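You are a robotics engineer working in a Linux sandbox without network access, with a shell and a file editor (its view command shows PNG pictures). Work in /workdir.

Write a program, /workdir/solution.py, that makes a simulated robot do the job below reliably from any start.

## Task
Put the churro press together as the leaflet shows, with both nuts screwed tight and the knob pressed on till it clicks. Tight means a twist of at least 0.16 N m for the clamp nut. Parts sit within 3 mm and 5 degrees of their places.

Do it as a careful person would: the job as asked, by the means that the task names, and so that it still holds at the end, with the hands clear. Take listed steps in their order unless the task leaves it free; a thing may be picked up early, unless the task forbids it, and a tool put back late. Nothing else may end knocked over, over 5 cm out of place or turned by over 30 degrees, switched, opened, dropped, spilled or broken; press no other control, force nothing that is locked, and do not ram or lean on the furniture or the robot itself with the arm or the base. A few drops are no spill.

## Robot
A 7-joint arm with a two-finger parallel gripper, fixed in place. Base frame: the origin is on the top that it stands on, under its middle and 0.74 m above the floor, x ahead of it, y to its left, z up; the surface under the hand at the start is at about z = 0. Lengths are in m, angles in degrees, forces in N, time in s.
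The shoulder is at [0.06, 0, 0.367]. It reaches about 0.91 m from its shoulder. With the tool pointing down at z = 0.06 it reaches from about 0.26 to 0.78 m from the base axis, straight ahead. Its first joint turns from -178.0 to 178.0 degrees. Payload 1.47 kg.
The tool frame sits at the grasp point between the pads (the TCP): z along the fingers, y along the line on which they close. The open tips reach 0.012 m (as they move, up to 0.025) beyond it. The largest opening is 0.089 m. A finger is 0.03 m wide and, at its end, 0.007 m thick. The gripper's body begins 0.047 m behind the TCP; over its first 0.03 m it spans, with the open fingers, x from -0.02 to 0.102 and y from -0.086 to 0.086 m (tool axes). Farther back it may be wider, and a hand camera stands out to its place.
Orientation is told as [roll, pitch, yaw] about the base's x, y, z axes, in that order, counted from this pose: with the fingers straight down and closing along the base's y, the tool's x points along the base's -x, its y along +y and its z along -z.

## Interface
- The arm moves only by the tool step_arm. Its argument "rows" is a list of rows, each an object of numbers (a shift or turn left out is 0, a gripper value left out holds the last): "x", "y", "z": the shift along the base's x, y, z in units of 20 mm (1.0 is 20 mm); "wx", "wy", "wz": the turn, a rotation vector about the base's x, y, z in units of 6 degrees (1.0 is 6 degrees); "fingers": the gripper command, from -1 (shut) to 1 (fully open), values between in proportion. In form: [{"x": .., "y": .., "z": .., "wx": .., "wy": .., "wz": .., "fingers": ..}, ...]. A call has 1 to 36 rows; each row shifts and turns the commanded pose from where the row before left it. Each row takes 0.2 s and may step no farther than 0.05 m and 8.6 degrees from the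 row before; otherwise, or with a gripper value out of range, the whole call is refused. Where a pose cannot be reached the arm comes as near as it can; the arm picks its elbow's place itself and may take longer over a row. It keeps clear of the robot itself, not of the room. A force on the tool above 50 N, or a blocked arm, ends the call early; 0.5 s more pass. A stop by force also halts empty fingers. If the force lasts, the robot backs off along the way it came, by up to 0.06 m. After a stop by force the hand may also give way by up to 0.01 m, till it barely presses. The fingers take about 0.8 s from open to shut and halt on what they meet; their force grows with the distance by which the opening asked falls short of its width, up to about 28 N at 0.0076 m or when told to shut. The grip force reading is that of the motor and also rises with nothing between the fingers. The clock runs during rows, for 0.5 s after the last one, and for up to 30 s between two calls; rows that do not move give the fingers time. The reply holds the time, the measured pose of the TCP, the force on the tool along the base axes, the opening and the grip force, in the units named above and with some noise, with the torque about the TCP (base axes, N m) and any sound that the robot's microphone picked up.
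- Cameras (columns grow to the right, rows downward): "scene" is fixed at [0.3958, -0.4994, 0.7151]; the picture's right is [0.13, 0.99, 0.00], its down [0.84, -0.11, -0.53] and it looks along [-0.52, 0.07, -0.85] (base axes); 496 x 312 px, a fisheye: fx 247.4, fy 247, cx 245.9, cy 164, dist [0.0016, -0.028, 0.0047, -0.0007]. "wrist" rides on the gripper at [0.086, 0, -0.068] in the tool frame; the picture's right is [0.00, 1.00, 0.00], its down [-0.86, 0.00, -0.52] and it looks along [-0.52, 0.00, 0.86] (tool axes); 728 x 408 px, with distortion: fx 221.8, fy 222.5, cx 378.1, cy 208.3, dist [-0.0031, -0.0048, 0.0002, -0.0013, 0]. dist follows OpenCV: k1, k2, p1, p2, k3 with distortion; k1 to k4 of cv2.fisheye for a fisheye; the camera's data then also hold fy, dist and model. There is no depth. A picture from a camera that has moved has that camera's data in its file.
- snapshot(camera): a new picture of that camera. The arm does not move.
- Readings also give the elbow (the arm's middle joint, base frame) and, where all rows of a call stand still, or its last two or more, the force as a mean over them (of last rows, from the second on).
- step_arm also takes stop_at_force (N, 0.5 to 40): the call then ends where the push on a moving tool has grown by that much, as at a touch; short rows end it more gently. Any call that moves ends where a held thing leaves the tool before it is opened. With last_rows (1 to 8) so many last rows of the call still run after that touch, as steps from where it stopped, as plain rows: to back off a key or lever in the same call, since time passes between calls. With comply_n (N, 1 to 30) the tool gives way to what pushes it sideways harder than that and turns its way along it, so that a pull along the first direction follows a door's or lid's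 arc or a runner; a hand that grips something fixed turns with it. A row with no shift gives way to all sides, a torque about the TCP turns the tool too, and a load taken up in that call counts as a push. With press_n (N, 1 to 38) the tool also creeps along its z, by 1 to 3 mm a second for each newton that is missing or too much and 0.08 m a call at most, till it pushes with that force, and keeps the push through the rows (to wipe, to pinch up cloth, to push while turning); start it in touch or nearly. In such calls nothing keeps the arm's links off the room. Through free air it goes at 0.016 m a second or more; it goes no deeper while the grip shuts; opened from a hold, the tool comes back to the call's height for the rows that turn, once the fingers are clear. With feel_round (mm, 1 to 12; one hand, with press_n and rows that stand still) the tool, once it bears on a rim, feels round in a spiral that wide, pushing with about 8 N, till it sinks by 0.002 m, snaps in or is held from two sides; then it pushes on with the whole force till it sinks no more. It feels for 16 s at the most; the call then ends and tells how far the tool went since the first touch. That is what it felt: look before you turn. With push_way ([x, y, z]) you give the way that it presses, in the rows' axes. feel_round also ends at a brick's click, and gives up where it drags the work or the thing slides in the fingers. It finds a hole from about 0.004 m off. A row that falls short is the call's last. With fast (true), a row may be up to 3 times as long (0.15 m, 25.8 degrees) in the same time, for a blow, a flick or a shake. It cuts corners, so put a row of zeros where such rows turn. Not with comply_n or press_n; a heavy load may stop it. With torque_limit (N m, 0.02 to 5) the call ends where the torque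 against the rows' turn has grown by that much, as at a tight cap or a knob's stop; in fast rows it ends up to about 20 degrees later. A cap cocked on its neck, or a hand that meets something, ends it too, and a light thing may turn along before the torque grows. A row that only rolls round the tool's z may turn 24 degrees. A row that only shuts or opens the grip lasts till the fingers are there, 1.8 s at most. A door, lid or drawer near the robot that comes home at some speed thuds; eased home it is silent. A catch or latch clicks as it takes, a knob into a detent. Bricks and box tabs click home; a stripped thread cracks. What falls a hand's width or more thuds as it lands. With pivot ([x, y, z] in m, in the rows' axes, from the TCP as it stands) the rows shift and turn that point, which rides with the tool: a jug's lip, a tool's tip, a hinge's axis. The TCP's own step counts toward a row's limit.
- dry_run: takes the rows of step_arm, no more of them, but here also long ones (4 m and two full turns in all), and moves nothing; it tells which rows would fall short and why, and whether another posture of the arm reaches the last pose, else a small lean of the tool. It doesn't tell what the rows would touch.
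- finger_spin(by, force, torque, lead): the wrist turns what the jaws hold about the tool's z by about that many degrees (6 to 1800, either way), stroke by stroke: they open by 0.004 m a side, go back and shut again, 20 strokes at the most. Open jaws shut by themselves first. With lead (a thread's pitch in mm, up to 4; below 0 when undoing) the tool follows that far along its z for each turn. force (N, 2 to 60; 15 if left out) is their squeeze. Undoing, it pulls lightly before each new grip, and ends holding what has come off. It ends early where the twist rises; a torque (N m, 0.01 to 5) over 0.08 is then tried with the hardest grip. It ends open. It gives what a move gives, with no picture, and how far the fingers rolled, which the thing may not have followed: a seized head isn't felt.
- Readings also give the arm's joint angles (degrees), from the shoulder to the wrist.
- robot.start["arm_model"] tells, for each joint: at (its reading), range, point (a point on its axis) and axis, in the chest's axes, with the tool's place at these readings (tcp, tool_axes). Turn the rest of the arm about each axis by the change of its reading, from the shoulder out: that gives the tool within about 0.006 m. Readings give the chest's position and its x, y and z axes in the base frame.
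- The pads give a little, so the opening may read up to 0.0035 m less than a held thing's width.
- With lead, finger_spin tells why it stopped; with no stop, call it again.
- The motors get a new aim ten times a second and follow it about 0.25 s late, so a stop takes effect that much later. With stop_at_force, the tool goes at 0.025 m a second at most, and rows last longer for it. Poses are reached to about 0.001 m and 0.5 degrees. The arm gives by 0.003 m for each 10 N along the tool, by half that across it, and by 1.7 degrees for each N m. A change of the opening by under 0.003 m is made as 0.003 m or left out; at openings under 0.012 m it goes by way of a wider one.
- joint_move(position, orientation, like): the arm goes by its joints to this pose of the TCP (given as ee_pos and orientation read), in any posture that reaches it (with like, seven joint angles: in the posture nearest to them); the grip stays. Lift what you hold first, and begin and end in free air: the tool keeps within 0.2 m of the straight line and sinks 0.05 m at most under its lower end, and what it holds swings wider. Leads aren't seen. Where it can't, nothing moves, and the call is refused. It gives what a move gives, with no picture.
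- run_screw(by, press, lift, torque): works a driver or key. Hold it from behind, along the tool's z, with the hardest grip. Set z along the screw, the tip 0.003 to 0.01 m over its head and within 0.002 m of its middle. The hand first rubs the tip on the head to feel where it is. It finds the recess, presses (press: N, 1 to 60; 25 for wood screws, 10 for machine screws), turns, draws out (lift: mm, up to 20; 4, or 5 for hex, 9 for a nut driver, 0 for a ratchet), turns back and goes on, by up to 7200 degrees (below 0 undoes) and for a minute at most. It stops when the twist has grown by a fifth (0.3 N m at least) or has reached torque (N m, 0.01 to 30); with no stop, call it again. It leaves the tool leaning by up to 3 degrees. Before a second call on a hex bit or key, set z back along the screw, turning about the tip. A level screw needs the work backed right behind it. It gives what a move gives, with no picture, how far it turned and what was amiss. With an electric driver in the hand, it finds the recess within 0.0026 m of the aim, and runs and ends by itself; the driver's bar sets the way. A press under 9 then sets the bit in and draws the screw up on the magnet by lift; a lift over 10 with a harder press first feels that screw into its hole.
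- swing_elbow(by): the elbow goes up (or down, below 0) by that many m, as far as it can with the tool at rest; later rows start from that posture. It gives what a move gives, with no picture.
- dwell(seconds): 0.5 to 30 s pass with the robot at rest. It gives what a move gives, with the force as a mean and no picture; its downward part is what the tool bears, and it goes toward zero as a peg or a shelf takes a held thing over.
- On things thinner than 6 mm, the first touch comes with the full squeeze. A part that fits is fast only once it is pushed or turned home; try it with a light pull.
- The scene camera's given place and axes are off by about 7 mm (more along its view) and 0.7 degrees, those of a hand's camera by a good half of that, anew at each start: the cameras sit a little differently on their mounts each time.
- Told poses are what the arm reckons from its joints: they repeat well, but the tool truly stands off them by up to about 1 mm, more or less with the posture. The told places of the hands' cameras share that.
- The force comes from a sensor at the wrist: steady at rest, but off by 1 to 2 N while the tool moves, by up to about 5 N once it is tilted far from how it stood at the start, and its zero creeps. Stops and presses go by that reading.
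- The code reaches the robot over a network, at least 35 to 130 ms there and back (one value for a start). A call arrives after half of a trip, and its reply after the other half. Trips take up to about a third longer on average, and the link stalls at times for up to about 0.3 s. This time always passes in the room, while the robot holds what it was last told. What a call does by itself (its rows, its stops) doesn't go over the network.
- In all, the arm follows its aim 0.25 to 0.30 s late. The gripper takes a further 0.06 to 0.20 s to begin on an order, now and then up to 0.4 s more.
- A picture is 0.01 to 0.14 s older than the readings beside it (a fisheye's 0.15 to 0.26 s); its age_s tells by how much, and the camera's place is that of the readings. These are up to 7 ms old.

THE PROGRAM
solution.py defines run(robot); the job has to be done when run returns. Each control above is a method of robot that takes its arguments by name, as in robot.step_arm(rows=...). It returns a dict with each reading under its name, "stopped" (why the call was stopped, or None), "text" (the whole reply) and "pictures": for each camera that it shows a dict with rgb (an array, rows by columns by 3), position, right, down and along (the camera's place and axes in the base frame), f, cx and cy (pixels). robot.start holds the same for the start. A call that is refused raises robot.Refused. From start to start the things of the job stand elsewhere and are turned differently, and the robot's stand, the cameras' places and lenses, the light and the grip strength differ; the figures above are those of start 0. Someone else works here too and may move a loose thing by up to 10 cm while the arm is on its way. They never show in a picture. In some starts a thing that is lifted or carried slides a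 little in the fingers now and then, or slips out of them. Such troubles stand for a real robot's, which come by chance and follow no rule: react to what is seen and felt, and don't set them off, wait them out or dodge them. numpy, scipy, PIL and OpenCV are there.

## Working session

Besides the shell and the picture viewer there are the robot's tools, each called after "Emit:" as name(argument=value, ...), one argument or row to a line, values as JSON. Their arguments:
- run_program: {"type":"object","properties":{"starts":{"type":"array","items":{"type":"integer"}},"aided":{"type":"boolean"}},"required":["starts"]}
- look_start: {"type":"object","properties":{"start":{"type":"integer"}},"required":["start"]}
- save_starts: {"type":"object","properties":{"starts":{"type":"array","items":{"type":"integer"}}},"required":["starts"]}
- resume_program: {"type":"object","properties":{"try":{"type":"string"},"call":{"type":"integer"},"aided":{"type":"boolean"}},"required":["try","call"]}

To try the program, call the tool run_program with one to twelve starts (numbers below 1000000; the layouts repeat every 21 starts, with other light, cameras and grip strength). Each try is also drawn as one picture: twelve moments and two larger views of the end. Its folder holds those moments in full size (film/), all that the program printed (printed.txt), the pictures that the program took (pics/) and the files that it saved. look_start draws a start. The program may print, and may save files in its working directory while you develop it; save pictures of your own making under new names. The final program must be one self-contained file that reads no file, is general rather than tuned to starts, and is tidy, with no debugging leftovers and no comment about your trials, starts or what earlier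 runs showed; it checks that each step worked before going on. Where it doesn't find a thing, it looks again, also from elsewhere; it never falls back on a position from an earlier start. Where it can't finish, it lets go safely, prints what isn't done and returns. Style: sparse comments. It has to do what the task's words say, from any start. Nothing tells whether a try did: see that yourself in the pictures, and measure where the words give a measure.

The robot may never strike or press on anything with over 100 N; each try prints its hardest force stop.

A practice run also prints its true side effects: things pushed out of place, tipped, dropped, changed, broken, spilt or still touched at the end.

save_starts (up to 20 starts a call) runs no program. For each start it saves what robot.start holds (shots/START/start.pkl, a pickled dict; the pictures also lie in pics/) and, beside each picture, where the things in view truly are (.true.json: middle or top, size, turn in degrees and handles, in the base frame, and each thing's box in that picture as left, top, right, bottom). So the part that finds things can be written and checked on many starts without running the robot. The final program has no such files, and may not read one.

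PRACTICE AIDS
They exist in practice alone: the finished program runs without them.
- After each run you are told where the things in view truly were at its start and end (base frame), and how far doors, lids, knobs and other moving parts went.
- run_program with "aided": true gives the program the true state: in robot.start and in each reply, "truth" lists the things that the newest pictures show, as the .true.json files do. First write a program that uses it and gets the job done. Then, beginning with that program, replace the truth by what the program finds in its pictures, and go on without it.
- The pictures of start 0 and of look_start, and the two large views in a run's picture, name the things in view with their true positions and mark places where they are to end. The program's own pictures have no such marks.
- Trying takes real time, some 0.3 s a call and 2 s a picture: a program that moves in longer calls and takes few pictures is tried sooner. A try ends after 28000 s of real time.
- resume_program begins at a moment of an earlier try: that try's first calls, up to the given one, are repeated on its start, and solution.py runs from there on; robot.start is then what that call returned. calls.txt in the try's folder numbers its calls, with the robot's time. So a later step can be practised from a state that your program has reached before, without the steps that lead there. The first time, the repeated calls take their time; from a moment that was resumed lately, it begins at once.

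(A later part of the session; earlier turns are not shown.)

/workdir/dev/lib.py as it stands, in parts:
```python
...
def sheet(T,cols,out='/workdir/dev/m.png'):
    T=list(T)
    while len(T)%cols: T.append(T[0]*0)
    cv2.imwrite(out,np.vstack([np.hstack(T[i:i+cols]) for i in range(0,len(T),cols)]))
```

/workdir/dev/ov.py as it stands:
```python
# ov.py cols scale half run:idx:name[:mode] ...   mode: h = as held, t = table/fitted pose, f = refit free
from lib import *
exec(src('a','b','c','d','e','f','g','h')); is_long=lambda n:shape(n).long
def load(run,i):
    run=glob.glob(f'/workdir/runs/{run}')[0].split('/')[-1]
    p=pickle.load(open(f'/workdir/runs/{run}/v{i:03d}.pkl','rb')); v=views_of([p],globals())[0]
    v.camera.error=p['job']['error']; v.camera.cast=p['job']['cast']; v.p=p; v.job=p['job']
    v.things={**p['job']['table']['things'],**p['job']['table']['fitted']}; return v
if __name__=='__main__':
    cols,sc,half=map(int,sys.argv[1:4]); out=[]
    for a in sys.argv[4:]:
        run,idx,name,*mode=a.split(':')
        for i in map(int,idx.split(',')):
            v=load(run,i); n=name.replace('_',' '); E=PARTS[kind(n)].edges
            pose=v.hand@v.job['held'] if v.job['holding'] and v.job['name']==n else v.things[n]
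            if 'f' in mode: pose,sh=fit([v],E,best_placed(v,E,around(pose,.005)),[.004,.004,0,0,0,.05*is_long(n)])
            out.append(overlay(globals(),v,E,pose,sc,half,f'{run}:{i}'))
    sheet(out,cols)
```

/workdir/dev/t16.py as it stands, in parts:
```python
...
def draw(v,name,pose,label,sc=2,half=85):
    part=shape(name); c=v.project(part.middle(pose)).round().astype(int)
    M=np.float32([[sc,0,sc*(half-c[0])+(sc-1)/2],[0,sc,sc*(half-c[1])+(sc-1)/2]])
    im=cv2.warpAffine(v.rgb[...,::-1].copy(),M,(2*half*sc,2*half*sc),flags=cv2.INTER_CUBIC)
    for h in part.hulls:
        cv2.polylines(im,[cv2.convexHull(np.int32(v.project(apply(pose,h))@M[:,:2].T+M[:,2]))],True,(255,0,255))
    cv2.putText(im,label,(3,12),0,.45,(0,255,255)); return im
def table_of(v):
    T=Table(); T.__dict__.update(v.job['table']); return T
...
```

```bash
cd /workdir; cat dev/hook.py dev/resume.py L S; cat dev/t25.py dev/t26.py; ls runs | tail -20
```

```text
# ---- dev hooks
import pickle, time, traceback, functools
np.set_printoptions(precision=4, suppress=True, linewidth=200)
STD = ('clock','ee_pos','orientation','ft_force','moment','opening','finger_force','joint angles','elbow','chest position','chest axes',"joints allow a turn about the tool's z of",'mean force')
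LOG = open('log.txt', 'w')
def log(*a):
    print(*a, file=LOG); LOG.flush()
def short(x):
    if isinstance(x, np.ndarray) and x.shape == (4, 4):
        return '<%.1f %.1f %.1f h%.1f t%.1f>' % (*(x[:3, 3] * 1e3), np.degrees(yaw_of(x)), np.degrees(tilt_of(x)))
    if isinstance(x, Step): return x.name
    if isinstance(x, (tuple, list)): return ('(' + ' '.join(short(y) for y in x[:8]) + ')')[:110]
    if isinstance(x, float): return '%.4g' % x
    if isinstance(x, View): return 'v%d' % x.n
    return str(x)[:60]
class Spy:
    n = 0
    def __init__(s, r):
        s.r = r; s.start = r.start; s.Refused = r.Refused; s.calls = 0; s.last = r.start
    def __getattr__(s, name):
        def f(**k):
            try:
                out = getattr(s.r, name)(**k)
            except s.r.Refused as e:
                log('   REFUSED', name, str(e)[:300]); raise
            s.calls += 1
            if name == 'snapshot':
                d = dict(out['pictures'][k['camera']]); d['state'] = {a: b for a, b in s.last.items() if a not in ('pictures', 'arm_model')}; d['truth'] = out.get('truth')
                j = JOB[0]; d['job'] = dict(seat=j.camera.seat, grip=j.grip and tuple(j.grip), error=j.camera.error, cast=j.camera.cast, table=dict(j.table.__dict__), name=j.name, held=j.held, holding=j.arm.holding)
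                pickle.dump(d, open(f'v{Spy.n:03d}.pkl', 'wb')); log(f'   #{s.calls} picture v{Spy.n:03d}'); Spy.n += 1
            elif name == 'dry_run':
                log(f'   #{s.calls} dry', out['text'][:160].replace('\n', ' '))
            else:
                s.last = l = out
                extra = [x.replace('the force on the tool changed by as much as was asked; the commanded pose now', 'FORCE').replace('stopped in row', 'stop')[:400] for x in l['text'].split('\n') if x.split(':')[0] not in STD]
                opts = {a: (len(b) if a == 'rows' else b) for a, b in k.items() if a not in ('position', 'orientation', 'like')}
                log(f'   #{s.calls}', name[:5], *opts.values(), 't', l['clock'], l['ee_pos'], l['orientation'], 'F', l['ft_force'], 'M', l['moment'], 'op', l['opening'], l['finger_force'], 'J', [round(j) for j in l['joint angles']], extra or '')
            return out
        return f
JOB = []
def spy_on(cls, names, after=None):
    for n in names.split():
        if not hasattr(cls, n): continue
        def w(old, n):
            @functools.wraps(old)
            def f(self, *a, **k):
                log('>', n, *map(short, a))
                try: r = old(self, *a, **k)
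                except Failed as e:
                    log('!', n, type(e).__name__, e); raise
                log('<', n, short(r), *([short(after(self))] if after else [])); return r
            return f
        setattr(cls, n, w(getattr(cls, n), n))
spy_on(Job, 'survey search hover_over set_down take turn_for put_in screw_down press_on verify fit_part mend regrip is_down follow_stand put_away leave feel_round spot_for_held')
spy_on(Job, 'close_on check_held', lambda j: j.held)
spy_on(Job, 'lower', lambda j: j.arm.pose @ j.held)
spy_on(Job, 'get_bearings', lambda j: (j.stand, j.camera.error))
spy_on(Table, 'locate')
_vi = View.__init__
def _v(self, *a): _vi(self, *a); self.n = Spy.n - 1
View.__init__ = _v
_fit = fit
def fit(views, edges, pose, *a, **k):
    r = _fit(views, edges, pose, *a, **k)
    if len(views) == 1: log('  fit', short(r[0]), 'inhand', short(inverse(views[0].hand) @ r[0]), '%.2f' % r[1])
    return r
_way = way
def way(start, end, opening, obstacles, load=None, lowest=0.0):
    r = _way(start, end, opening, obstacles, load, lowest)
    m = r and min([crossing_room(p, opening, obstacles, load) for p in r[1]] + [1])
    if r is None or m < 0.02: log('  WAY', m and round(m, 4), short(start), short(end))
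    return r
_ji = Job.__init__
def _j(self, r): _ji(self, r); JOB.append(self)
Job.__init__ = _j
_run = run
def run(robot):
    try: _run(Spy(robot))
    except Exception:
        log(traceback.format_exc()); print(traceback.format_exc().split('\n')[-2])
def restored(robot, run, idx):
    p = pickle.load(open(f'/workdir/runs/{run}/v{idx:03d}.pkl', 'rb')); s = p['job']; spy = Spy(robot)
    spy.start = spy.last = dict(p['state'], pictures={'wrist': p}); j = Job(spy)
    j.camera.error, j.camera.cast = s['error'], s['cast']; j.table.__dict__.update(s['table'])
    if 'seat' in s: j.camera.seat = s['seat']
    j.name, j.held, j.arm.holding = s['name'], s['held'], s['holding']
    if j.name: j.grip = Grip(*s['grip']) if s.get('grip') else [g for g in grips(j.name) if g.fits][0]
    j.arm.rest(); j.arm.aim = j.arm.pose
    if j.arm.holding: j.held_view = j.look()
    return j
def guarded(f):
    def run(robot):
        try: f(robot)
        except Exception:
            log(traceback.format_exc()); print(traceback.format_exc().split('\n')[-2])
    return run
#!/bin/bash
# L run 'from-pattern' lines width
sed -n "/$2/,\$p" /workdir/runs/$1/log.txt | grep -v ' dry every' | sed -E 's/ J \[[^]]*\]//; s/FORCE lies on the row.s line, as far along as the tool got/FORCE/; s/; the commanded pose is now the measured one//; s/ \(\([^)]*\) [^)]*\)//' | cut -c1-${4:-200} | head -${3:-40}
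#!/bin/bash
# S run-glob : troubles per run
for d in /workdir/runs/$1; do echo "== $(basename $d) $(grep -c '> fit_part' $d/log.txt) parts; $(tail -1 $d/printed.txt | cut -c1-150)"
awk '/> fit_part/{p=$3 $4} /left the tool/{print "  LOST",p,$1,$0~/thud/?"thud":"", substr($0,index($0,"["),28)} /< check_held True/{s=s" slid:"p} /< locate None/{s=s" nolocate:"p} /< hover_over None/{s=s" rehover:"p} /< close_on False/{s=s" noclose:"p} /> set_down/{s=s" aside:"p} /> feel_round/{s=s" feel:"p} /> search/{s=s" search:"p} END{print "  "s}' $d/log.txt; done
from t16 import *
v=load('029_start34',130); T=table_of(v); print(T.things.keys())
ob=T.obstacles(but='knob')
for g in grasps('knob',T.things['knob'],ob)[:8]:
    h=g.hand; print(h[:3,3], np.degrees(to_polar(h)[[0,3,4,5]]).round(), posture(h).joints.round(), 'room %.3f'%room(h,0.06,ob), 'arm %.3f'%clearance(posture(h).spheres,ob), [round(clearance(posture(raised(backed(h),z)).spheres,ob),3) for z in (0,.05,.1,.15)])
print(v.job['table']['things']['knob'], T.wall)
from ov import *
import re
rows=[]
for f in sorted(glob.glob('/workdir/runs/02[2-9]*/log.txt')):
    prev=None
    for l in open(f):
        m=re.search(r'#(\d+) (\w+) (.*?)t [\d.]+ (\[.*?\]) (\[.*?\]) F.* J (\[.*?\])',l)
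        if not m: continue
        p,o,J=[np.array(eval(m.group(k))) for k in (4,5,6)]
        pose=frame(p,Rotation.from_euler('xyz',o,degrees=True).as_matrix()@np.diag([-1,1,-1]))
        if prev is not None and m.group(2)=='step_' and gap(prev[0],pose)<0.03 and abs(prev[0][2,3]-p[2])>0.08 and np.linalg.norm(prev[0][:3,:3]-pose[:3,:3])<0.1:
            P=[posture(q) for q in [prev[0]]+between(prev[0],pose,0.02)]
            j5=np.array([a.joints[4] if a else np.nan for a in P]); j6=np.array([a.joints[5] if a else np.nan for a in P])
            rows.append((abs(J[2]-prev[1][2]),f.split('/')[3],m.group(1),prev[1][2],J[2],np.degrees(to_polar(pose)[3:5]).round(),np.nanmin(abs(j6)).round(),j5[0].round(),j5[-1].round(),np.nanmax(abs(np.diff(j5))).round(1),np.isnan(j5).sum(),round(to_polar(pose)[1],2)))
        prev=(pose,J)
rows.sort(key=lambda r:-r[0]); print(len(rows))
for r in rows[:32]: print(*r)
print('--- by dj5')
rows.sort(key=lambda r:-r[9])
for r in rows[:25]: print(*r)
024_start22
024_start28
024_start29
024_start32
024_start33
025_start22
026_start22
027_start22
028_start22
028_start28
028_start32
028_start33
029_start34
029_start35
029_start36
029_start37
029_start38
029_start39
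029_start40
029_start41
```

```bash
cd /workdir; ./S '029*'; grep -n -B4 -A1 '< close_on False' runs/029_start37/log.txt | cut -c1-330 | head -50
```

```text
== 029_start34 12 parts; Stopped: there is no room to take the knob. Not fitted: knob.
  LOST bar #452 thud [0.6168, -0.295, 0.3107] [0.
   aside:plate slid:plate noclose:nozzle nolocate:nozzle rehover:nozzle search:nozzle rehover:nozzle noclose:nozzle noclose:nozzle rehover:nozzle rehover:nozzle aside:nozzle rehover:nozzle aside:nozzle aside:ring aside:bar search:bar aside:secondnut slid:collar rehover:knob aside:knob search:knob
== 029_start35 12 parts; The churro press is put together.
   slid:pan slid:plate slid:nozzle
== 029_start36 12 parts; The churro press is put together.
  LOST ring #222 thud [0.3516, -0.0573, 0.2186] [0
   aside:plate feel:plate noclose:ring rehover:ring search:ring slid:barrel slid:plunger feel:bar feel:firstnut slid:collar
== 029_start37 12 parts; The churro press is put together.
   noclose:plate aside:plate rehover:plate aside:plunger
== 029_start38 12 parts; The churro press is put together.
  LOST plate #74  [0.4065, -0.1721, 0.1582] [0
  LOST plate #158  [0.3511, -0.1503, 0.1016] [-
   search:plate nolocate:plate rehover:plate nolocate:plate rehover:plate noclose:plate nolocate:plate rehover:plate search:plate aside:plunger slid:bar aside:collar
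== 029_start39 12 parts; The churro press is put together.
   noclose:plate noclose:plate aside:plate aside:plunger aside:firstnut
== 029_start40 12 parts; The churro press is put together.
   aside:plate rehover:plate feel:plate feel:bar slid:bar aside:firstnut aside:collar
== 029_start41 12 parts; The churro press is put together.
  LOST holder #150  [0.2928, 0.1653, 0.1219] [0.
  LOST barrel #264  [0.447, -0.0625, 0.1506] [-0
   aside:plate feel:plate search:holder search:barrel feel:bar aside:collar
113-> close_on plate (<210.1 -50.7 30.6 h68.9 t168.4> ((0 -0.0228) 3.142 0.0083 0.002 0.016 True) False)
114-   #75 step_ 1 t 150.8 [0.2169, -0.0455, 0.0746] [6.3, 9.9, 70.0] F [-0.5, 0.2, 0.3] M [-0.03, -0.07, 0.02] op 0.024 0.1 J [17, -7, -39, 179, -50, 19, 138] 
115-   #76 step_ 13 4 t 154.0 [0.2096, -0.05, 0.0323] [6.1, 10.1, 69.9] F [-0.7, 0.4, -0.3] M [-0.07, -0.09, 0.03] op 0.024 0.0 J [25, 21, -46, 174, -64, -5, 154] ["stop 13: FORCE lies on the row's line, as far along as the tool got"]
116-   #77 step_ 2 t 154.9 [0.2194, -0.0434, 0.0893] [6.1, 10.1, 69.9] F [-0.5, 0.6, -0.1] M [-0.08, -0.05, 0.02] op 0.024 0.0 J [14, -14, -35, 180, -46, 26, 136] 
117:< close_on False <-0.0 -26.2 30.2 h-0.0 t179.7>
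118-> hover_over plate (<210.1 -50.7 30.6 h68.9 t168.4>)
```

```bash
cd /workdir; for r in runs/02[2489]_*; do grep -H -B5 '< close_on False' $r/log.txt | grep -E 'close_on|stop' | cut -c1-330; done | head -70
```

```text
runs/022_start29/log.txt:< close_on False <-3.6 0.8 46.2 h30.0 t0.2>
runs/022_start29/log.txt:< close_on False <-3.6 0.8 46.2 h30.0 t0.2>
runs/022_start29/log.txt:< close_on False <-3.6 0.8 46.2 h30.0 t0.2>
runs/024_start20/log.txt:< close_on False <-0.8 23.0 27.1 h0.2 t179.6>
runs/024_start22/log.txt-> close_on pan (<313.8 206.6 31.7 h-115.6 t180.0> ((0 0.0265) 0 0.003 0.007 0.018 True) True)
runs/024_start22/log.txt-   #98 step_ 13 4 t 173.6 [0.3142, 0.2063, 0.0431] [-0.1, 0.0, -115.8] F [-0.6, -0.4, 0.3] M [0.04, -0.08, 0.01] op 0.0208 0.0 J [34, 20, 2, 156, -10, 5, -18] ["stop 11: FORCE lies on the row's line, as far along as the tool got"]
runs/024_start22/log.txt:< close_on False <-19.7 0.2 24.7 h179.0 t179.9>
runs/024_start22/log.txt-> close_on pan (<314.4 207.1 31.7 h-115.4 t180.0> ((0 0.0265) 0 0.003 0.007 0.018 True) True)
runs/024_start22/log.txt-   #107 step_ 13 4 t 183.7 [0.3143, 0.2066, 0.043] [0.2, 0.0, -115.3] F [-0.1, -0.7, 0.8] M [0.05, -0.06, 0.01] op 0.0211 0.8 J [33, 20, 3, 156, -14, 5, -15] ["stop 11: FORCE lies on the row's line, as far along as the tool got"]
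runs/024_start22/log.txt:< close_on False <-19.7 0.2 24.7 h179.0 t179.9>
runs/024_start22/log.txt-> close_on pan (<315.2 207.8 31.7 h-115.5 t180.0> ((0 0.0265) 0 0.003 0.007 0.018 True) True)
runs/024_start22/log.txt-   #117 step_ 13 4 t 194.9 [0.315, 0.2074, 0.0431] [0.1, -0.1, -115.4] F [-0.3, -0.3, 0.9] M [0.03, -0.07, 0.0] op 0.0208 0.4 J [38, 20, 0, 156, -3, 5, -23] ["stop 11: FORCE lies on the row's line, as far along as the tool got"]
runs/024_start22/log.txt:< close_on False <-19.7 0.2 24.7 h179.0 t179.9>
runs/024_start22/log.txt-> close_on pan (<315.5 208.0 31.7 h-115.5 t180.0> ((0 0.0265) 0 0.003 0.007 0.018 True) True)
runs/024_start22/log.txt-   #126 step_ 13 4 t 204.9 [0.3165, 0.2086, 0.0429] [0.3, 0.0, -115.4] F [-0.6, -0.4, 0.3] M [0.0, -0.06, 0.0] op 0.0208 0.2 J [37, 20, 1, 155, -5, 5, -21] ["stop 11: FORCE lies on the row's line, as far along as the tool got"]
runs/024_start22/log.txt:< close_on False <-19.7 0.2 24.7 h179.0 t179.9>
runs/024_start22/log.txt-> close_on pan (<316.1 208.2 31.7 h-115.6 t180.0> ((0 0.0265) 0 0.003 0.007 0.018 True) True)
runs/024_start22/log.txt-   #135 step_ 13 4 t 215.1 [0.3163, 0.2074, 0.0432] [-0.2, 0.0, -115.8] F [-0.3, -0.8, 0.1] M [0.11, -0.05, 0.01] op 0.0208 0.0 J [35, 20, 2, 155, -7, 5, -20] ["stop 11: FORCE lies on the row's line, as far along as the tool got"]
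runs/024_start22/log.txt:< close_on False <-19.7 0.2 24.7 h179.0 t179.9>
runs/024_start22/log.txt-> close_on pan (<316.2 208.1 31.7 h-115.7 t180.0> ((0 0.0265) 0 0.003 0.007 0.018 True) True)
runs/024_start22/log.txt-   #144 step_ 13 4 t 225.0 [0.3161, 0.2072, 0.043] [0.2, 0.1, -115.4] F [0.0, -0.6, 0.3] M [0.03, 0.05, 0.0] op 0.0208 0.2 J [35, 20, 2, 156, -10, 5, -18] ["stop 11: FORCE lies on the row's line, as far along as the tool got"]
runs/024_start22/log.txt:< close_on False <-19.7 0.2 24.7 h179.0 t179.9>
runs/024_start22/log.txt-> close_on pan (<318.1 209.1 31.7 h-115.6 t180.0> ((0 0.0265) 0 0.003 0.007 0.018 True) True)
runs/024_start22/log.txt-   #153 step_ 13 4 t 235.2 [0.3179, 0.2105, 0.043] [-0.1, 0.0, -115.4] F [-0.7, -0.4, 0.1] M [0.08, -0.1, 0.01] op 0.0208 0.1 J [33, 20, 4, 155, -13, 6, -16] ["stop 11: FORCE lies on the row's line, as far along as the tool got"]
runs/024_start22/log.txt:< close_on False <-19.7 0.2 24.7 h179.0 t179.9>
runs/024_start22/log.txt-> close_on pan (<318.6 209.2 31.7 h-115.8 t180.0> ((0 0.0265) 0 0.003 0.007 0.018 True) True)
runs/024_start22/log.txt-   #163 step_ 13 4 t 246.5 [0.3194, 0.2094, 0.0429] [0.2, 0.0, -115.7] F [-0.6, -0.2, 0.7] M [0.05, -0.05, 0.02] op 0.0208 0.1 J [38, 20, 0, 155, -4, 5, -22] ["stop 11: FORCE lies on the row's line, as far along as the tool got"]
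runs/024_start22/log.txt:< close_on False <-19.7 0.2 24.7 h179.0 t179.9>
runs/024_start22/log.txt-> close_on pan (<318.6 209.8 31.7 h-115.6 t180.0> ((0 0.0265) 0 0.003 0.007 0.018 True) True)
runs/024_start22/log.txt-   #172 step_ 13 4 t 256.6 [0.3194, 0.2099, 0.043] [-0.2, 0.2, -115.7] F [-0.3, -0.3, 0.8] M [0.02, -0.03, 0.0] op 0.0208 0.0 J [35, 20, 2, 155, -6, 5, -21] ["stop 11: FORCE lies on the row's line, as far along as the tool got"]
runs/024_start22/log.txt:< close_on False <-19.7 0.2 24.7 h179.0 t179.9>
runs/024_start22/log.txt-> close_on pan (<319.3 209.6 31.7 h-115.9 t180.0> ((0 0.0265) 0 0.003 0.007 0.018 True) True)
runs/024_start22/log.txt-   #195 step_ 13 4 t 289.8 [0.3198, 0.2092, 0.0432] [0.0, -0.1, -115.8] F [-0.5, -0.6, 0.5] M [0.09, -0.07, 0.01] op 0.0208 0.0 J [38, 20, 0, 155, -2, 5, -24] ["stop 11: FORCE lies on the row's line, as far along as the tool got"]
runs/024_start22/log.txt:< close_on False <-19.7 0.2 24.7 h179.0 t179.9>
runs/024_start22/log.txt-> close_on pan (<319.6 210.0 31.7 h-115.5 t180.0> ((0 0.0265) 0 0.003 0.007 0.018 True) True)
runs/024_start22/log.txt-   #204 step_ 13 4 t 299.9 [0.3191, 0.2097, 0.0431] [0.1, 0.1, -115.8] F [-0.2, -0.5, 0.0] M [0.08, -0.06, 0.02] op 0.0208 0.1 J [37, 20, 1, 155, -5, 5, -21] ["stop 11: FORCE lies on the row's line, as far along as the tool got"]
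runs/024_start22/log.txt:< close_on False <-19.7 0.2 24.7 h179.0 t179.9>
runs/024_start22/log.txt-> close_on pan (<320.2 209.9 31.7 h-115.8 t180.0> ((0 0.0265) 0 0.003 0.007 0.018 True) True)
runs/024_start22/log.txt-   #213 step_ 13 4 t 311.5 [0.3217, 0.2097, 0.0431] [-0.3, 0.0, -115.9] F [-0.5, -0.7, 0.3] M [0.07, -0.09, 0.01] op 0.0208 0.3 J [34, 20, 3, 154, -8, 6, -20] ["stop 11: FORCE lies on the row's line, as far along as the tool got"]
runs/024_start22/log.txt:< close_on False <-19.7 0.2 24.7 h179.0 t179.9>
runs/024_start22/log.txt-> close_on pan (<320.1 209.7 31.7 h-115.5 t180.0> ((0 0.0265) 0 0.003 0.007 0.018 True) True)
runs/024_start22/log.txt-   #222 step_ 13 4 t 321.6 [0.3208, 0.21, 0.0428] [0.3, 0.0, -115.4] F [-0.2, -0.8, -0.3] M [0.06, -0.01, 0.0] op 0.0208 0.0 J [34, 20, 2, 154, -12, 5, -16] ["stop 11: FORCE lies on the row's line, as far along as the tool got"]
runs/024_start22/log.txt:< close_on False <-19.7 0.2 24.7 h179.0 t179.9>
runs/024_start22/log.txt-> close_on pan (<321.3 210.6 31.7 h-115.5 t180.0> ((0 0.0265) 0 0.003 0.007 0.018 True) True)
runs/024_start22/log.txt-   #232 step_ 13 4 t 332.8 [0.3218, 0.2108, 0.0431] [0.1, 0.0, -115.8] F [-0.4, -0.4, 0.2] M [0.07, -0.02, 0.01] op 0.0208 0.0 J [38, 20, 0, 154, -2, 5, -24] ["stop 11: FORCE lies on the row's line, as far along as the tool got"]
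runs/024_start22/log.txt:< close_on False <-19.7 0.2 24.7 h179.0 t179.9>
runs/024_start22/log.txt-> close_on pan (<321.4 211.0 31.7 h-115.6 t180.0> ((0 0.0265) 0 0.003 0.007 0.018 True) True)
runs/024_start22/log.txt-   #241 step_ 13 4 t 342.8 [0.3212, 0.2109, 0.0431] [-0.1, -0.1, -115.8] F [-0.2, -0.9, 0.3] M [0.1, -0.05, -0.01] op 0.0208 0.2 J [37, 20, 1, 154, -4, 6, -23] ["stop 11: FORCE lies on the row's line, as far along as the tool got"]
runs/024_start22/log.txt:< close_on False <-19.7 0.2 24.7 h179.0 t179.9>
runs/024_start22/log.txt-> close_on pan (<322.1 211.3 31.7 h-115.7 t180.0> ((0 0.0265) 0 0.003 0.007 0.018 True) True)
runs/024_start22/log.txt-   #250 step_ 13 4 t 352.8 [0.3229, 0.2114, 0.0431] [-0.1, -0.1, -115.8] F [-0.7, -0.3, 0.1] M [0.08, -0.07, 0.01] op 0.0208 0.0 J [35, 20, 2, 154, -6, 6, -21] ["stop 11: FORCE lies on the row's line, as far along as the tool got"]
runs/024_start22/log.txt:< close_on False <-19.7 0.2 24.7 h179.0 t179.9>
runs/024_start22/log.txt-> close_on pan (<322.2 211.3 31.7 h-115.6 t180.0> ((0 0.0265) 0 0.003 0.007 0.018 True) True)
runs/024_start22/log.txt-   #259 step_ 13 4 t 362.8 [0.3223, 0.2113, 0.0433] [0.1, 0.3, -115.5] F [-0.3, -0.3, 0.5] M [0.06, -0.02, 0.0] op 0.0208 0.2 J [34, 20, 2, 154, -10, 5, -18] ["stop 11: FORCE lies on the row's line, as far along as the tool got"]
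runs/024_start22/log.txt:< close_on False <-19.7 0.2 24.7 h179.0 t179.9>
runs/024_start22/log.txt-> close_on pan (<322.1 211.9 31.7 h-115.6 t180.0> ((0 0.0265) 0 0.003 0.007 0.018 True) True)
runs/024_start22/log.txt-   #268 step_ 13 4 t 372.9 [0.3219, 0.2113, 0.0432] [0.1, -0.1, -115.5] F [-0.3, -0.2, -0.7] M [0.03, -0.03, 0.0] op 0.0208 0.1 J [33, 20, 3, 154, -13, 6, -16] ["stop 11: FORCE lies on the row's line, as far along as the tool got"]
runs/024_start22/log.txt:< close_on False <-19.7 0.2 24.7 h179.0 t179.9>
runs/024_start22/log.txt-> close_on pan (<322.7 212.4 31.7 h-115.8 t180.0> ((0 0.0265) 0 0.003 0.007 0.018 True) True)
runs/024_start22/log.txt-   #278 step_ 13 4 t 384.2 [0.3238, 0.2127, 0.0431] [0.2, 0.0, -116.0] F [-0.5, -0.9, -0.2] M [0.14, -0.08, -0.01] op 0.0208 0.1 J [37, 20, 1, 154, -4, 6, -22] ["stop 11: FORCE lies on the row's line, as far along as the tool got"]
runs/024_start22/log.txt:< close_on False <-19.7 0.2 24.7 h179.0 t179.9>
runs/024_start22/log.txt-> close_on pan (<323.4 213.1 31.7 h-116.0 t180.0> ((0 0.0265) 0 0.003 0.007 0.018 True) True)
runs/024_start22/log.txt-   #301 step_ 13 4 t 417.5 [0.324, 0.2131, 0.043] [0.1, 0.0, -116.1] F [-0.5, -0.3, 0.2] M [0.07, -0.07, 0.01] op 0.0208 0.0 J [38, 21, 1, 154, -3, 6, -23] ["stop 11: FORCE lies on the row's line, as far along as the tool got"]
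runs/024_start22/log.txt:< close_on False <-19.7 0.2 24.7 h179.0 t179.9>
runs/024_start22/log.txt-> close_on pan (<323.5 213.6 31.7 h-115.9 t180.0> ((0 0.0265) 0 0.003 0.007 0.018 True) True)
runs/024_start22/log.txt-   #310 step_ 13 4 t 427.7 [0.3233, 0.2136, 0.0432] [-0.1, 0.0, -116.0] F [-0.1, -0.3, 0.2] M [0.08, 0.0, 0.0] op 0.0208 0.0 J [36, 20, 2, 154, -5, 6, -21] ["stop 11: FORCE lies on the row's line, as far along as the tool got"]
runs/024_start22/log.txt:< close_on False <-19.7 0.2 24.7 h179.0 t179.9>
runs/024_start22/log.txt-> close_on pan (<323.8 212.9 31.7 h-115.7 t180.0> ((0 0.0265) 0 0.003 0.007 0.018 True) True)
runs/024_start22/log.txt-   #319 step_ 13 4 t 437.9 [0.3236, 0.2124, 0.043] [-0.1, 0.0, -115.6] F [-0.3, -0.6, 0.5] M [0.09, -0.04, 0.0] op 0.0208 0.0 J [34, 21, 3, 154, -8, 6, -20] ["stop 11: FORCE lies on the row's line, as far along as the tool got"]
runs/024_start22/log.txt:< close_on False <-19.7 0.2 24.7 h179.0 t179.9>
```

```bash
cd /workdir; for r in runs/02[89]_*; do grep -B5 '< close_on False' $r/log.txt | grep -E '> close_on|stop' | cut -c1-230 | sed "s|^|${r#runs/} |"; done | head -40; grep -h -A6 '> close_on' runs/029_start39/log.txt | sed -n 8,28p | cut -c1-230
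```

```text
028_start33 > close_on plate (<482.5 421.3 26.8 h-134.9 t180.0> ((0 0.0228) 0 0.0083 0.002 0.016 True) True)
028_start33    #110 step_ 13 4 t 217.0 [0.482, 0.4204, 0.0374] [0.2, 0.1, -134.7] F [0.2, -0.1, 0.6] M [0.01, -0.01, 0.01] op 0.024 0.1 J [43, 50, 2, 95, -3, 36, 2] ["stop 12: FORCE lies on the row's line, as far along as the tool got"]
029_start34 > close_on nozzle (<597.3 -95.0 29.3 h-180.0 t150.0> ((0 0) 0 0.05 -0.005 0.018 False) False)
029_start34    #206 step_ 13 4 t 373.1 [0.5991, -0.095, 0.032] [0.4, -29.8, 179.9] F [0.0, 0.2, 0.8] M [-0.03, 0.01, -0.01] op 0.0677 0.2 J [-4, 66, -7, 64, 2, 80, -10] ["stop 13: FORCE lies on the row's line, as far along as the tool got"]
029_start34 > close_on nozzle (<594.4 -92.7 29.3 h-75.0 t150.0> ((0 0) 1.833 0.05 -0.005 0.018 False) False)
029_start34    #216 step_ 13 4 t 396.6 [0.5945, -0.0907, 0.0316] [-0.2, -30.0, -75.0] F [0.6, 0.5, 0.6] M [-0.07, 0.02, -0.01] op 0.0677 0.1 J [2, 43, -6, 112, -59, 29, -54] ["stop 13: FORCE lies on the row's line, as far along as the tool go
029_start37 > close_on plate (<210.1 -50.7 30.6 h68.9 t168.4> ((0 -0.0228) 3.142 0.0083 0.002 0.016 True) False)
029_start37    #76 step_ 13 4 t 154.0 [0.2096, -0.05, 0.0323] [6.1, 10.1, 69.9] F [-0.7, 0.4, -0.3] M [-0.07, -0.09, 0.03] op 0.024 0.0 J [25, 21, -46, 174, -64, -5, 154] ["stop 13: FORCE lies on the row's line, as far along as the tool got"]
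029_start39 > close_on plate (<221.0 61.1 29.1 h147.5 t170.0> ((0 -0.0228) 3.142 0.0083 0.002 0.016 True) False)
029_start39    #69 step_ 13 4 t 143.9 [0.2201, 0.0615, 0.0337] [0.0, -10.3, 147.5] F [-1.1, 0.7, 4.2] M [0.11, 0.13, -0.05] op 0.024 0.0 J [-7, 18, 36, 171, 72, -2, -11] ["stop 13: FORCE lies on the row's line, as far along as the tool got"]
029_start39 > close_on plate (<220.1 62.9 29.1 h147.8 t170.0> ((0 -0.0228) 3.142 0.0083 0.002 0.016 True) False)
029_start39    #82 step_ 13 4 t 171.5 [0.2197, 0.0627, 0.0342] [0.0, -10.1, 147.9] F [0.0, -0.5, 1.4] M [0.04, 0.03, 0.0] op 0.0243 0.3 J [103, -39, -125, 169, -94, 30, 103] ["stop 13: FORCE lies on the row's line, as far along as the tool go
--
> close_on plate (<221.0 61.1 29.1 h147.5 t170.0> ((0 -0.0228) 3.142 0.0083 0.002 0.016 True) False)
   #68 step_ 1 t 140.8 [0.2279, 0.0568, 0.0733] [-0.1, -10.0, 147.8] F [-0.1, -0.4, -0.2] M [0.07, -0.02, -0.02] op 0.024 0.1 J [5, -4, 18, 178, 41, 14, 15] 
   #69 step_ 13 4 t 143.9 [0.2201, 0.0615, 0.0337] [0.0, -10.3, 147.5] F [-1.1, 0.7, 4.2] M [0.11, 0.13, -0.05] op 0.024 0.0 J [-7, 18, 36, 171, 72, -2, -11] ["stop 13: FORCE lies on the row's line, as far along as the tool got"]
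   #70 step_ 2 t 145.3 [0.2314, 0.0552, 0.0885] [-0.2, -9.8, 147.5] F [-0.2, -0.4, 0.1] M [0.08, -0.03, -0.02] op 0.024 0.1 J [1, -11, 20, 179, 35, 20, 19] 
< close_on False <0.3 26.5 31.3 h-180.0 t179.7>
> hover_over plate (<221.0 61.1 29.1 h147.5 t170.0>)
   #71 step_ 5 t 146.9 [0.2314, 0.0551, 0.1384] [-0.2, -9.7, 147.4] F [0.1, -0.2, -0.6] M [0.04, 0.04, -0.02] op 0.024 0.1 J [-4, -33, 23, 180, 30, 42, 24] 
--
> close_on plate (<220.1 62.9 29.1 h147.8 t170.0> ((0 -0.0228) 3.142 0.0083 0.002 0.016 True) False)
   #81 step_ 1 t 166.5 [0.2274, 0.0589, 0.0731] [0.0, -10.0, 147.9] F [-0.2, -0.2, -0.6] M [0.04, -0.04, -0.02] op 0.0243 0.0 J [41, -4, -21, 179, 30, 13, 22] 
   #82 step_ 13 4 t 171.5 [0.2197, 0.0627, 0.0342] [0.0, -10.1, 147.9] F [0.0, -0.5, 1.4] M [0.04, 0.03, 0.0] op 0.0243 0.3 J [103, -39, -125, 169, -94, 30, 103] ["stop 13: FORCE lies on the row's line, as far along as the tool go
   #83 step_ 2 t 172.5 [0.229, 0.0574, 0.0885] [-0.1, -9.9, 147.9] F [-0.1, -0.6, -0.4] M [0.09, 0.0, -0.02] op 0.0243 0.0 J [72, -33, -88, 176, -64, 34, 81] 
< close_on False <0.3 26.5 31.3 h-180.0 t179.7>
> hover_over plate (<221.0 61.1 29.1 h147.5 t170.0> <220.1 62.9 29.1 h147.8 t170.0>)
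   #84 step_ 5 t 174.1 [0.2291, 0.0573, 0.1379] [-0.1, -9.9, 147.9] F [0.5, -0.4, -0.3] M [0.07, 0.06, -0.02] op 0.0243 0.1 J [55, -51, -66, 177, -52, 54, 76] 
--
> close_on plate (<268.9 6.0 24.3 h-32.1 t180.0> ((-0.07 0) 0 0.054 0.002 0.011 False) False)
   #97 step_ 1 t 200.4 [0.2687, 0.0061, 0.07] [-0.2, -0.1, -32.2] F [0.0, -0.3, -0.6] M [0.04, -0.01, 0.0] op 0.0648 0.0 J [13, 1, -15, 179, -9, 0, -140] 
   #98 step_ 13 4 t 203.7 [0.269, 0.0064, 0.0236] [0.1, 0.1, -32.1] F [0.0, -0.3, -0.4] M [0.05, 0.01, 0.0] op 0.0648 0.1 J [7, 22, -8, 175, -11, -16, -138] 
   #99 step_ 1 t 204.9 [0.269, 0.0063, 0.0237] [0.1, 0.0, -32.1] F [-0.5, 0.3, -0.8] M [-0.16, -0.24, 0.0] op 0.054 27.8 J [7, 22, -8, 175, -11, -17, -138] 
```

```bash
cd /workdir; grep -n -E 'nozzle|picture' runs/029_start34/log.txt | sed -n 1,400p | awk '/fit_part nozzle/{f=1} f' | head -60 | cut -c1-200; cat dev/mv.py; cat dev/t16.py
```

```text
244:> fit_part nozzle
245:> take nozzle
246:> hover_over nozzle ()
253:   #149 picture v032
256:   #152 picture v033
257:> locate (v32 v33) nozzle
264:> close_on nozzle (<585.0 -23.3 47.9 h135.0 t180.0> ((0 0) 5.498 0.05 0.025 0.012 True) True)
268:   #156 picture v034
272:> hover_over nozzle (<585.0 -23.3 47.9 h135.0 t180.0>)
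275:   #161 picture v035
278:   #164 picture v036
279:> locate (v35 v36) nozzle
283:   #167 picture v037
285:> hover_over nozzle (<585.0 -23.3 47.9 h135.0 t180.0> <585.0 -23.3 47.9 h135.0 t180.0>)
286:> search nozzle
294:   #174 picture v038
296:   #176 picture v039
298:   #178 picture v040
301:   #181 picture v041
303:   #183 picture v042
306:   #186 picture v043
308:   #188 picture v044
316:   #194 picture v045
319:   #197 picture v046
320:> locate (v45 v46) nozzle
328:> hover_over nozzle (<585.0 -23.3 47.9 h135.0 t180.0> <585.0 -23.3 47.9 h135.0 t180.0>)
331:   #201 picture v047
334:   #204 picture v048
335:> locate (v47 v48) nozzle
338:> close_on nozzle (<597.3 -95.0 29.3 h-180.0 t150.0> ((0 0) 0 0.05 -0.005 0.018 False) False)
343:> hover_over nozzle (<585.0 -23.3 47.9 h135.0 t180.0> <585.0 -23.3 47.9 h135.0 t180.0> <597.3 -95.0 29.3 h-180.0 t150.0>)
347:   #211 picture v049
350:   #214 picture v050
351:> locate (v49 v50) nozzle
354:> close_on nozzle (<594.4 -92.7 29.3 h-75.0 t150.0> ((0 0) 1.833 0.05 -0.005 0.018 False) False)
359:> hover_over nozzle (<585.0 -23.3 47.9 h135.0 t180.0> <585.0 -23.3 47.9 h135.0 t180.0> <597.3 -95.0 29.3 h-180.0 t150.0> <594.4 -9
365:   #223 picture v051
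368:   #226 picture v052
369:> locate (v51 v52) nozzle
377:> hover_over nozzle (<585.0 -23.3 47.9 h135.0 t180.0> <585.0 -23.3 47.9 h135.0 t180.0> <597.3 -95.0 29.3 h-180.0 t150.0> <594.4 -9
381:   #231 picture v053
384:   #234 picture v054
385:> locate (v53 v54) nozzle
393:> hover_over nozzle (<585.0 -23.3 47.9 h135.0 t180.0> <585.0 -23.3 47.9 h135.0 t180.0> <597.3 -95.0 29.3 h-180.0 t150.0> <594.4 -9
397:   #239 picture v055
400:   #242 picture v056
401:> locate (v55 v56) nozzle
408:> close_on nozzle (<596.3 -87.0 28.7 h90.0 t134.0> ((0 0) 4.712 0.05 -0.005 0.018 False) False)
412:   #246 picture v057
432:> hover_over nozzle (<585.0 -23.3 47.9 h135.0 t180.0> <585.0 -23.3 47.9 h135.0 t180.0> <597.3 -95.0 29.3 h-180.0 t150.0> <594.4 -9
437:   #265 picture v058
440:   #268 picture v059
441:> locate (v58 v59) nozzle
449:> hover_over nozzle (<585.0 -23.3 47.9 h135.0 t180.0> <585.0 -23.3 47.9 h135.0 t180.0> <597.3 -95.0 29.3 h-180.0 t150.0> <594.4 -9
452:   #272 picture v060
455:   #275 picture v061
456:> locate (v60 v61) nozzle
463:> close_on nozzle (<380.7 -330.4 38.1 h-150.0 t180.0> ((0 0) 0 0.05 0.01527 0.018 False) False)
467:   #279 picture v062
485:> hover_over nozzle (<585.0 -23.3 47.9 h135.0 t180.0> <585.0 -23.3 47.9 h135.0 t180.0> <597.3 -95.0 29.3 h-180.0 t150.0> <594.4 -9
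# mv.py run : when did things move, by truth
import sys,pickle,glob,numpy as np
run=glob.glob('/workdir/runs/'+sys.argv[1])[0]; last={}
for f in sorted(glob.glob(run+'/v*.pkl')):
    p=pickle.load(open(f,'rb')); seen={}
    for t in p['truth'] or []:
        n=t['name']
        if n=='clamp nut': continue
        c=np.array(t['centre']); 
        if n in last and (np.linalg.norm(c-last[n][0])>0.003 or abs(t.get('tilt',0)-last[n][1])>5) and (len(sys.argv)<3 or any(a in n for a in sys.argv[2:])): print(f[-8:-4],n,last[n][0],'->',c,t['yaw'],t.get('tilt',0),'since',last[n][2],'held' if p['job']['holding'] else '')
        last[n]=(c,t.get('tilt',0),f[-8:-4])
from ov import *
import time
def draw(v,name,pose,label,sc=2,half=85):
    part=shape(name); c=v.project(part.middle(pose)).round().astype(int)
    M=np.float32([[sc,0,sc*(half-c[0])+(sc-1)/2],[0,sc,sc*(half-c[1])+(sc-1)/2]])
    im=cv2.warpAffine(v.rgb[...,::-1].copy(),M,(2*half*sc,2*half*sc),flags=cv2.INTER_CUBIC)
    for h in part.hulls:
        cv2.polylines(im,[cv2.convexHull(np.int32(v.project(apply(pose,h))@M[:,:2].T+M[:,2]))],True,(255,0,255))
    cv2.putText(im,label,(3,12),0,.45,(0,255,255)); return im
def table_of(v):
    T=Table(); T.__dict__.update(v.job['table']); return T
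if __name__=='__main__':
  out=[]
  for run,idx,name,at in [('023_start26',(44,45),'barrel',None),('023_start26',(50,51),'plunger',None),('023_start26',(50,51),'knob','barrel'),('023_start22',(56,57),'plunger',None),('023_start26',(65,66,67,68),'plunger',None),('023_start26',(65,66,67,68),'barrel',None),('023_start26',(65,66,67,68),'knob','barrel'),
     ('023_start22',(10,11),'nozzle',None),('023_start22',(13,14),'holder',None),('023_start22',(21,22),'knob',None),('023_start22',(52,53),'plunger',None),('023_start22',(58,59),'collar',None),('023_start22',(61,62),'first nut',None),('023_start26',(40,41),'barrel',None)]:
    V=[load(run,i) for i in idx]; T=table_of(V[-1]); m=shape(at or name).middle(T.things[at or name]); t=time.time()
    area=T.map(V,m,0.08+shape(name).height); s,p=area.study(name,near(frame(m),0.08))
    print(run,idx,name,'%.2f'%s,shape(name).middle(p),np.degrees([yaw_of(p),tilt_of(p)]).round(),'%.1fs'%(time.time()-t))
    out.append(draw(V[-1] if len(V)<3 else V[2],name,p,name))
  sheet(out,5)
```

```bash
cd /workdir; python3 dev/mv.py 029_start34 nozzle; sed -n '320,358p' runs/029_start34/log.txt | cut -c1-210 | grep -v dry; cd dev; cat > t27.py <<'E'
from t16 import *
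out=[]
for i in (46,48,50,56):
    v=load('029_start34',i); n=load('029_start34',i+1); T=table_of(n)
    tr=[t for t in v.truth if t['name']=='nozzle'] if hasattr(v,'truth') else None
    print(i,tr, T.things.get('nozzle'))
    if 'nozzle' in T.things: out.append(draw(v,'nozzle',T.things['nozzle'],str(i)))
sheet(out,4)
E
python3 t27.py; cat ov.py
```

```text
v029 nozzle holder [0.295 0.142 0.022] -> [ 0.469 -0.129  0.135] 93.0 0 since v028 held
v030 nozzle holder [ 0.469 -0.129  0.135] -> [ 0.47  -0.129  0.095] 92.0 0 since v029 held
v034 star nozzle [ 0.586 -0.024  0.019] -> [ 0.595 -0.096  0.019] 142.0 180 since v033 
v058 star nozzle [ 0.596 -0.096  0.019] -> [ 0.369 -0.337  0.016] 142.0 59 since v057 
v063 star nozzle [ 0.368 -0.336  0.016] -> [ 0.436 -0.448  0.019] 84.0 0 since v062 
v066 star nozzle [ 0.436 -0.448  0.019] -> [ 0.47  -0.129  0.133] 146.0 0 since v065 held
v067 star nozzle [ 0.47  -0.129  0.133] -> [ 0.471 -0.13   0.082] 145.0 0 since v066 
v136 nozzle holder [ 0.469 -0.129  0.095] -> [ 0.484 -0.111  0.095] 106.0 0 since v135 
v136 star nozzle [ 0.47  -0.129  0.082] -> [ 0.485 -0.112  0.082] 156.0 0 since v135 
> locate (v45 v46) nozzle
  fit <596.0 -84.7 -1.4 h-0.0 t0.0> inhand <3.4 12.4 109.6 h-119.8 t179.9> 0.47
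  fit <596.5 -84.6 0.0 h-0.0 t0.0> inhand <3.7 12.8 108.2 h-119.8 t179.9> 0.38
  fit <595.9 -84.7 -1.5 h-0.0 t0.0> inhand <3.3 12.5 109.7 h-119.8 t179.9> 0.48
  fit <596.4 -84.5 0.0 h-0.0 t0.0> inhand <3.8 12.7 108.2 h-119.8 t179.9> 0.40
< locate <595.0 -95.0 37.0 h-0.0 t180.0>
   #198 step_ 6 t 354.3 [0.583, -0.082, 0.2803] [0.1, 0.0, -119.8] F [-0.2, 0.0, 0.2] M [0.0, -0.02, -0.01] op 0.0616 0.0 J [-10, 14, 1, 108, 0, 59, -69] 
< hover_over None
> hover_over nozzle (<585.0 -23.3 47.9 h135.0 t180.0> <585.0 -23.3 47.9 h135.0 t180.0>)
   #200 step_ 13 t 357.8 [0.6162, -0.0929, 0.2802] [0.1, -30.2, 179.9] F [-0.1, 0.0, 0.2] M [0.0, -0.02, -0.01] op 0.0616 0.0 J [-4, 56, -8, 40, 2, 114, -11] 
   #201 picture v047
   #202 step_ 1 t 359.0 [0.6152, -0.0925, 0.2801] [0.0, -30.2, 180.0] F [-0.1, 0.2, 0.1] M [-0.02, -0.01, 0.0] op 0.0677 0.1 J [-4, 56, -8, 41, 2, 114, -11] 
   #203 step_ 6 6 t 367.8 [0.6269, -0.0951, 0.0817] [0.0, -30.2, -180.0] F [0.0, 0.2, 0.1] M [-0.01, -0.01, 0.0] op 0.0677 0.0 J [-4, 69, -7, 49, 2, 92, -10] 
   #204 picture v048
> locate (v47 v48) nozzle
< locate <595.0 -95.0 37.0 h-0.0 t180.0>
< hover_over (<597.3 -95.0 29.3 h-180.0 t150.0> ((0 0) 0 0.05 -0.005 0.018 False) False)
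> close_on nozzle (<597.3 -95.0 29.3 h-180.0 t150.0> ((0 0) 0 0.05 -0.005 0.018 False) False)
   #205 step_ 1 t 369.8 [0.6189, -0.0951, 0.068] [0.0, -30.3, 180.0] F [-0.3, -0.1, -0.5] M [0.02, 0.0, -0.01] op 0.0677 0.1 J [-4, 68, -7, 54, 2, 89, -10] 
   #206 step_ 13 4 t 373.1 [0.5991, -0.095, 0.032] [0.4, -29.8, 179.9] F [0.0, 0.2, 0.8] M [-0.03, 0.01, -0.01] op 0.0677 0.2 J [-4, 66, -7, 64, 2, 80, -10] ["stop 13: FORCE lies on the row's line, as far along
   #207 step_ 2 t 374.9 [0.6273, -0.0951, 0.0804] [0.1, -30.1, -180.0] F [-0.1, 0.2, 0.0] M [-0.02, -0.01, 0.01] op 0.0677 0.1 J [-5, 69, -7, 49, 2, 92, -9] 
< close_on False <0.2 1.0 46.9 h-149.9 t179.5>
> hover_over nozzle (<585.0 -23.3 47.9 h135.0 t180.0> <585.0 -23.3 47.9 h135.0 t180.0> <597.3 -95.0 29.3 h-180.0 t150.0>)
   #209 step_ 14 t 378.6 [0.6089, -0.0804, 0.2783] [-0.6, -18.9, -132.7] F [-0.1, 0.2, -0.1] M [-0.03, 0.0, 0.0] op 0.0677 0.0 J [-1, 29, -2, 85, -13, 79, -46] 
   #210 step_ 12 t 381.8 [0.5868, -0.0634, 0.2784] [-0.2, -30.1, -75.0] F [0.0, 0.4, 0.0] M [-0.05, 0.01, -0.02] op 0.0677 0.0 J [1, 11, 3, 116, -38, 53, -78] 
   #211 picture v049
   #212 step_ 1 t 382.8 [0.5868, -0.0634, 0.2784] [-0.2, -30.0, -75.0] F [0.0, 0.4, 0.0] M [-0.05, 0.0, -0.02] op 0.0677 0.0 J [1, 11, 3, 116, -38, 53, -78] 
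   #213 step_ 6 6 t 391.6 [0.5866, -0.0638, 0.0805] [-0.2, -30.0, -75.0] F [0.0, 0.3, -0.1] M [-0.04, 0.01, -0.02] op 0.0677 0.1 J [3, 35, -3, 116, -55, 34, -56] 
   #214 picture v050
> locate (v49 v50) nozzle
< locate <595.0 -95.0 37.0 h-0.0 t180.0>
< hover_over (<594.4 -92.7 29.3 h-75.0 t150.0> ((0 0) 1.833 0.05 -0.005 0.018 False) False)
> close_on nozzle (<594.4 -92.7 29.3 h-75.0 t150.0> ((0 0) 1.833 0.05 -0.005 0.018 False) False)
   #215 step_ 1 t 393.4 [0.5885, -0.071, 0.0671] [-0.2, -30.0, -75.0] F [0.0, 0.4, 0.1] M [-0.04, 0.01, -0.02] op 0.0677 0.0 J [3, 37, -4, 115, -56, 33, -55] 
   #216 step_ 13 4 t 396.6 [0.5945, -0.0907, 0.0316] [-0.2, -30.0, -75.0] F [0.6, 0.5, 0.6] M [-0.07, 0.02, -0.01] op 0.0677 0.1 J [2, 43, -6, 112, -59, 29, -54] ["stop 13: FORCE lies on the row's line, as far 
   #217 step_ 2 t 397.8 [0.586, -0.0637, 0.0813] [-0.2, -30.0, -75.0] F [0.0, 0.4, -0.1] M [-0.06, 0.0, -0.01] op 0.0677 0.0 J [3, 35, -3, 116, -55, 34, -56] 
< close_on False <0.2 1.0 46.9 h-149.9 t179.5>
46 None [[-1.     0.     0.     0.595]
 [ 0.     1.     0.    -0.095]
 [-0.     0.    -1.     0.037]
 [ 0.     0.     0.     1.   ]]
48 None [[-1.     0.     0.     0.595]
 [ 0.     1.     0.    -0.095]
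 [-0.     0.    -1.     0.037]
 [ 0.     0.     0.     1.   ]]
50 None [[-1.     0.     0.     0.595]
 [ 0.     1.     0.    -0.095]
 [-0.     0.    -1.     0.037]
 [ 0.     0.     0.     1.   ]]
56 None [[-1.      0.      0.      0.5963]
 [ 0.      1.      0.     -0.0944]
 [-0.      0.     -1.      0.037 ]
 [ 0.      0.      0.      1.    ]]
# ov.py cols scale half run:idx:name[:mode] ...   mode: h = as held, t = table/fitted pose, f = refit free
from lib import *
exec(src('a','b','c','d','e','f','g','h')); is_long=lambda n:shape(n).long
def load(run,i):
    run=glob.glob(f'/workdir/runs/{run}')[0].split('/')[-1]
    p=pickle.load(open(f'/workdir/runs/{run}/v{i:03d}.pkl','rb')); v=views_of([p],globals())[0]
    v.camera.error=p['job']['error']; v.camera.cast=p['job']['cast']; v.p=p; v.job=p['job']
    v.things={**p['job']['table']['things'],**p['job']['table']['fitted']}; return v
if __name__=='__main__':
    cols,sc,half=map(int,sys.argv[1:4]); out=[]
    for a in sys.argv[4:]:
        run,idx,name,*mode=a.split(':')
        for i in map(int,idx.split(',')):
            v=load(run,i); n=name.replace('_',' '); E=PARTS[kind(n)].edges
            pose=v.hand@v.job['held'] if v.job['holding'] and v.job['name']==n else v.things[n]
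            if 'f' in mode: pose,sh=fit([v],E,best_placed(v,E,around(pose,.005)),[.004,.004,0,0,0,.05*is_long(n)])
            out.append(overlay(globals(),v,E,pose,sc,half,f'{run}:{i}'))
    sheet(out,cols)
```

```bash
cd /workdir/dev; cat vm.py; python3 vm.py /tmp/a.png 2 1 0 029_start34:48,50,56,57
```

```text
import sys,pickle,cv2,numpy as np,glob
# vm.py out cols scale crop(0/1) run:idx,idx ...
out,cols,sc,crop=sys.argv[1],int(sys.argv[2]),float(sys.argv[3]),int(sys.argv[4]); T=[]
for a in sys.argv[5:]:
    run,idx=a.split(':')
    for i in idx.split(','):
        im=pickle.load(open(f'/workdir/runs/{run}/v{int(i):03d}.pkl','rb'))['rgb'][...,::-1]
        if crop: im=im[60:408,190:550]
        im=cv2.resize(im,None,fx=sc,fy=sc,interpolation=cv2.INTER_CUBIC if sc>1 else cv2.INTER_AREA)
        cv2.putText(im,run+':'+i,(3,12),0,.45,(0,255,255)); T.append(im)
while len(T)%cols: T.append(T[0]*0)
cv2.imwrite(out,np.vstack([np.hstack(T[i:i+cols]) for i in range(0,len(T),cols)]))
```

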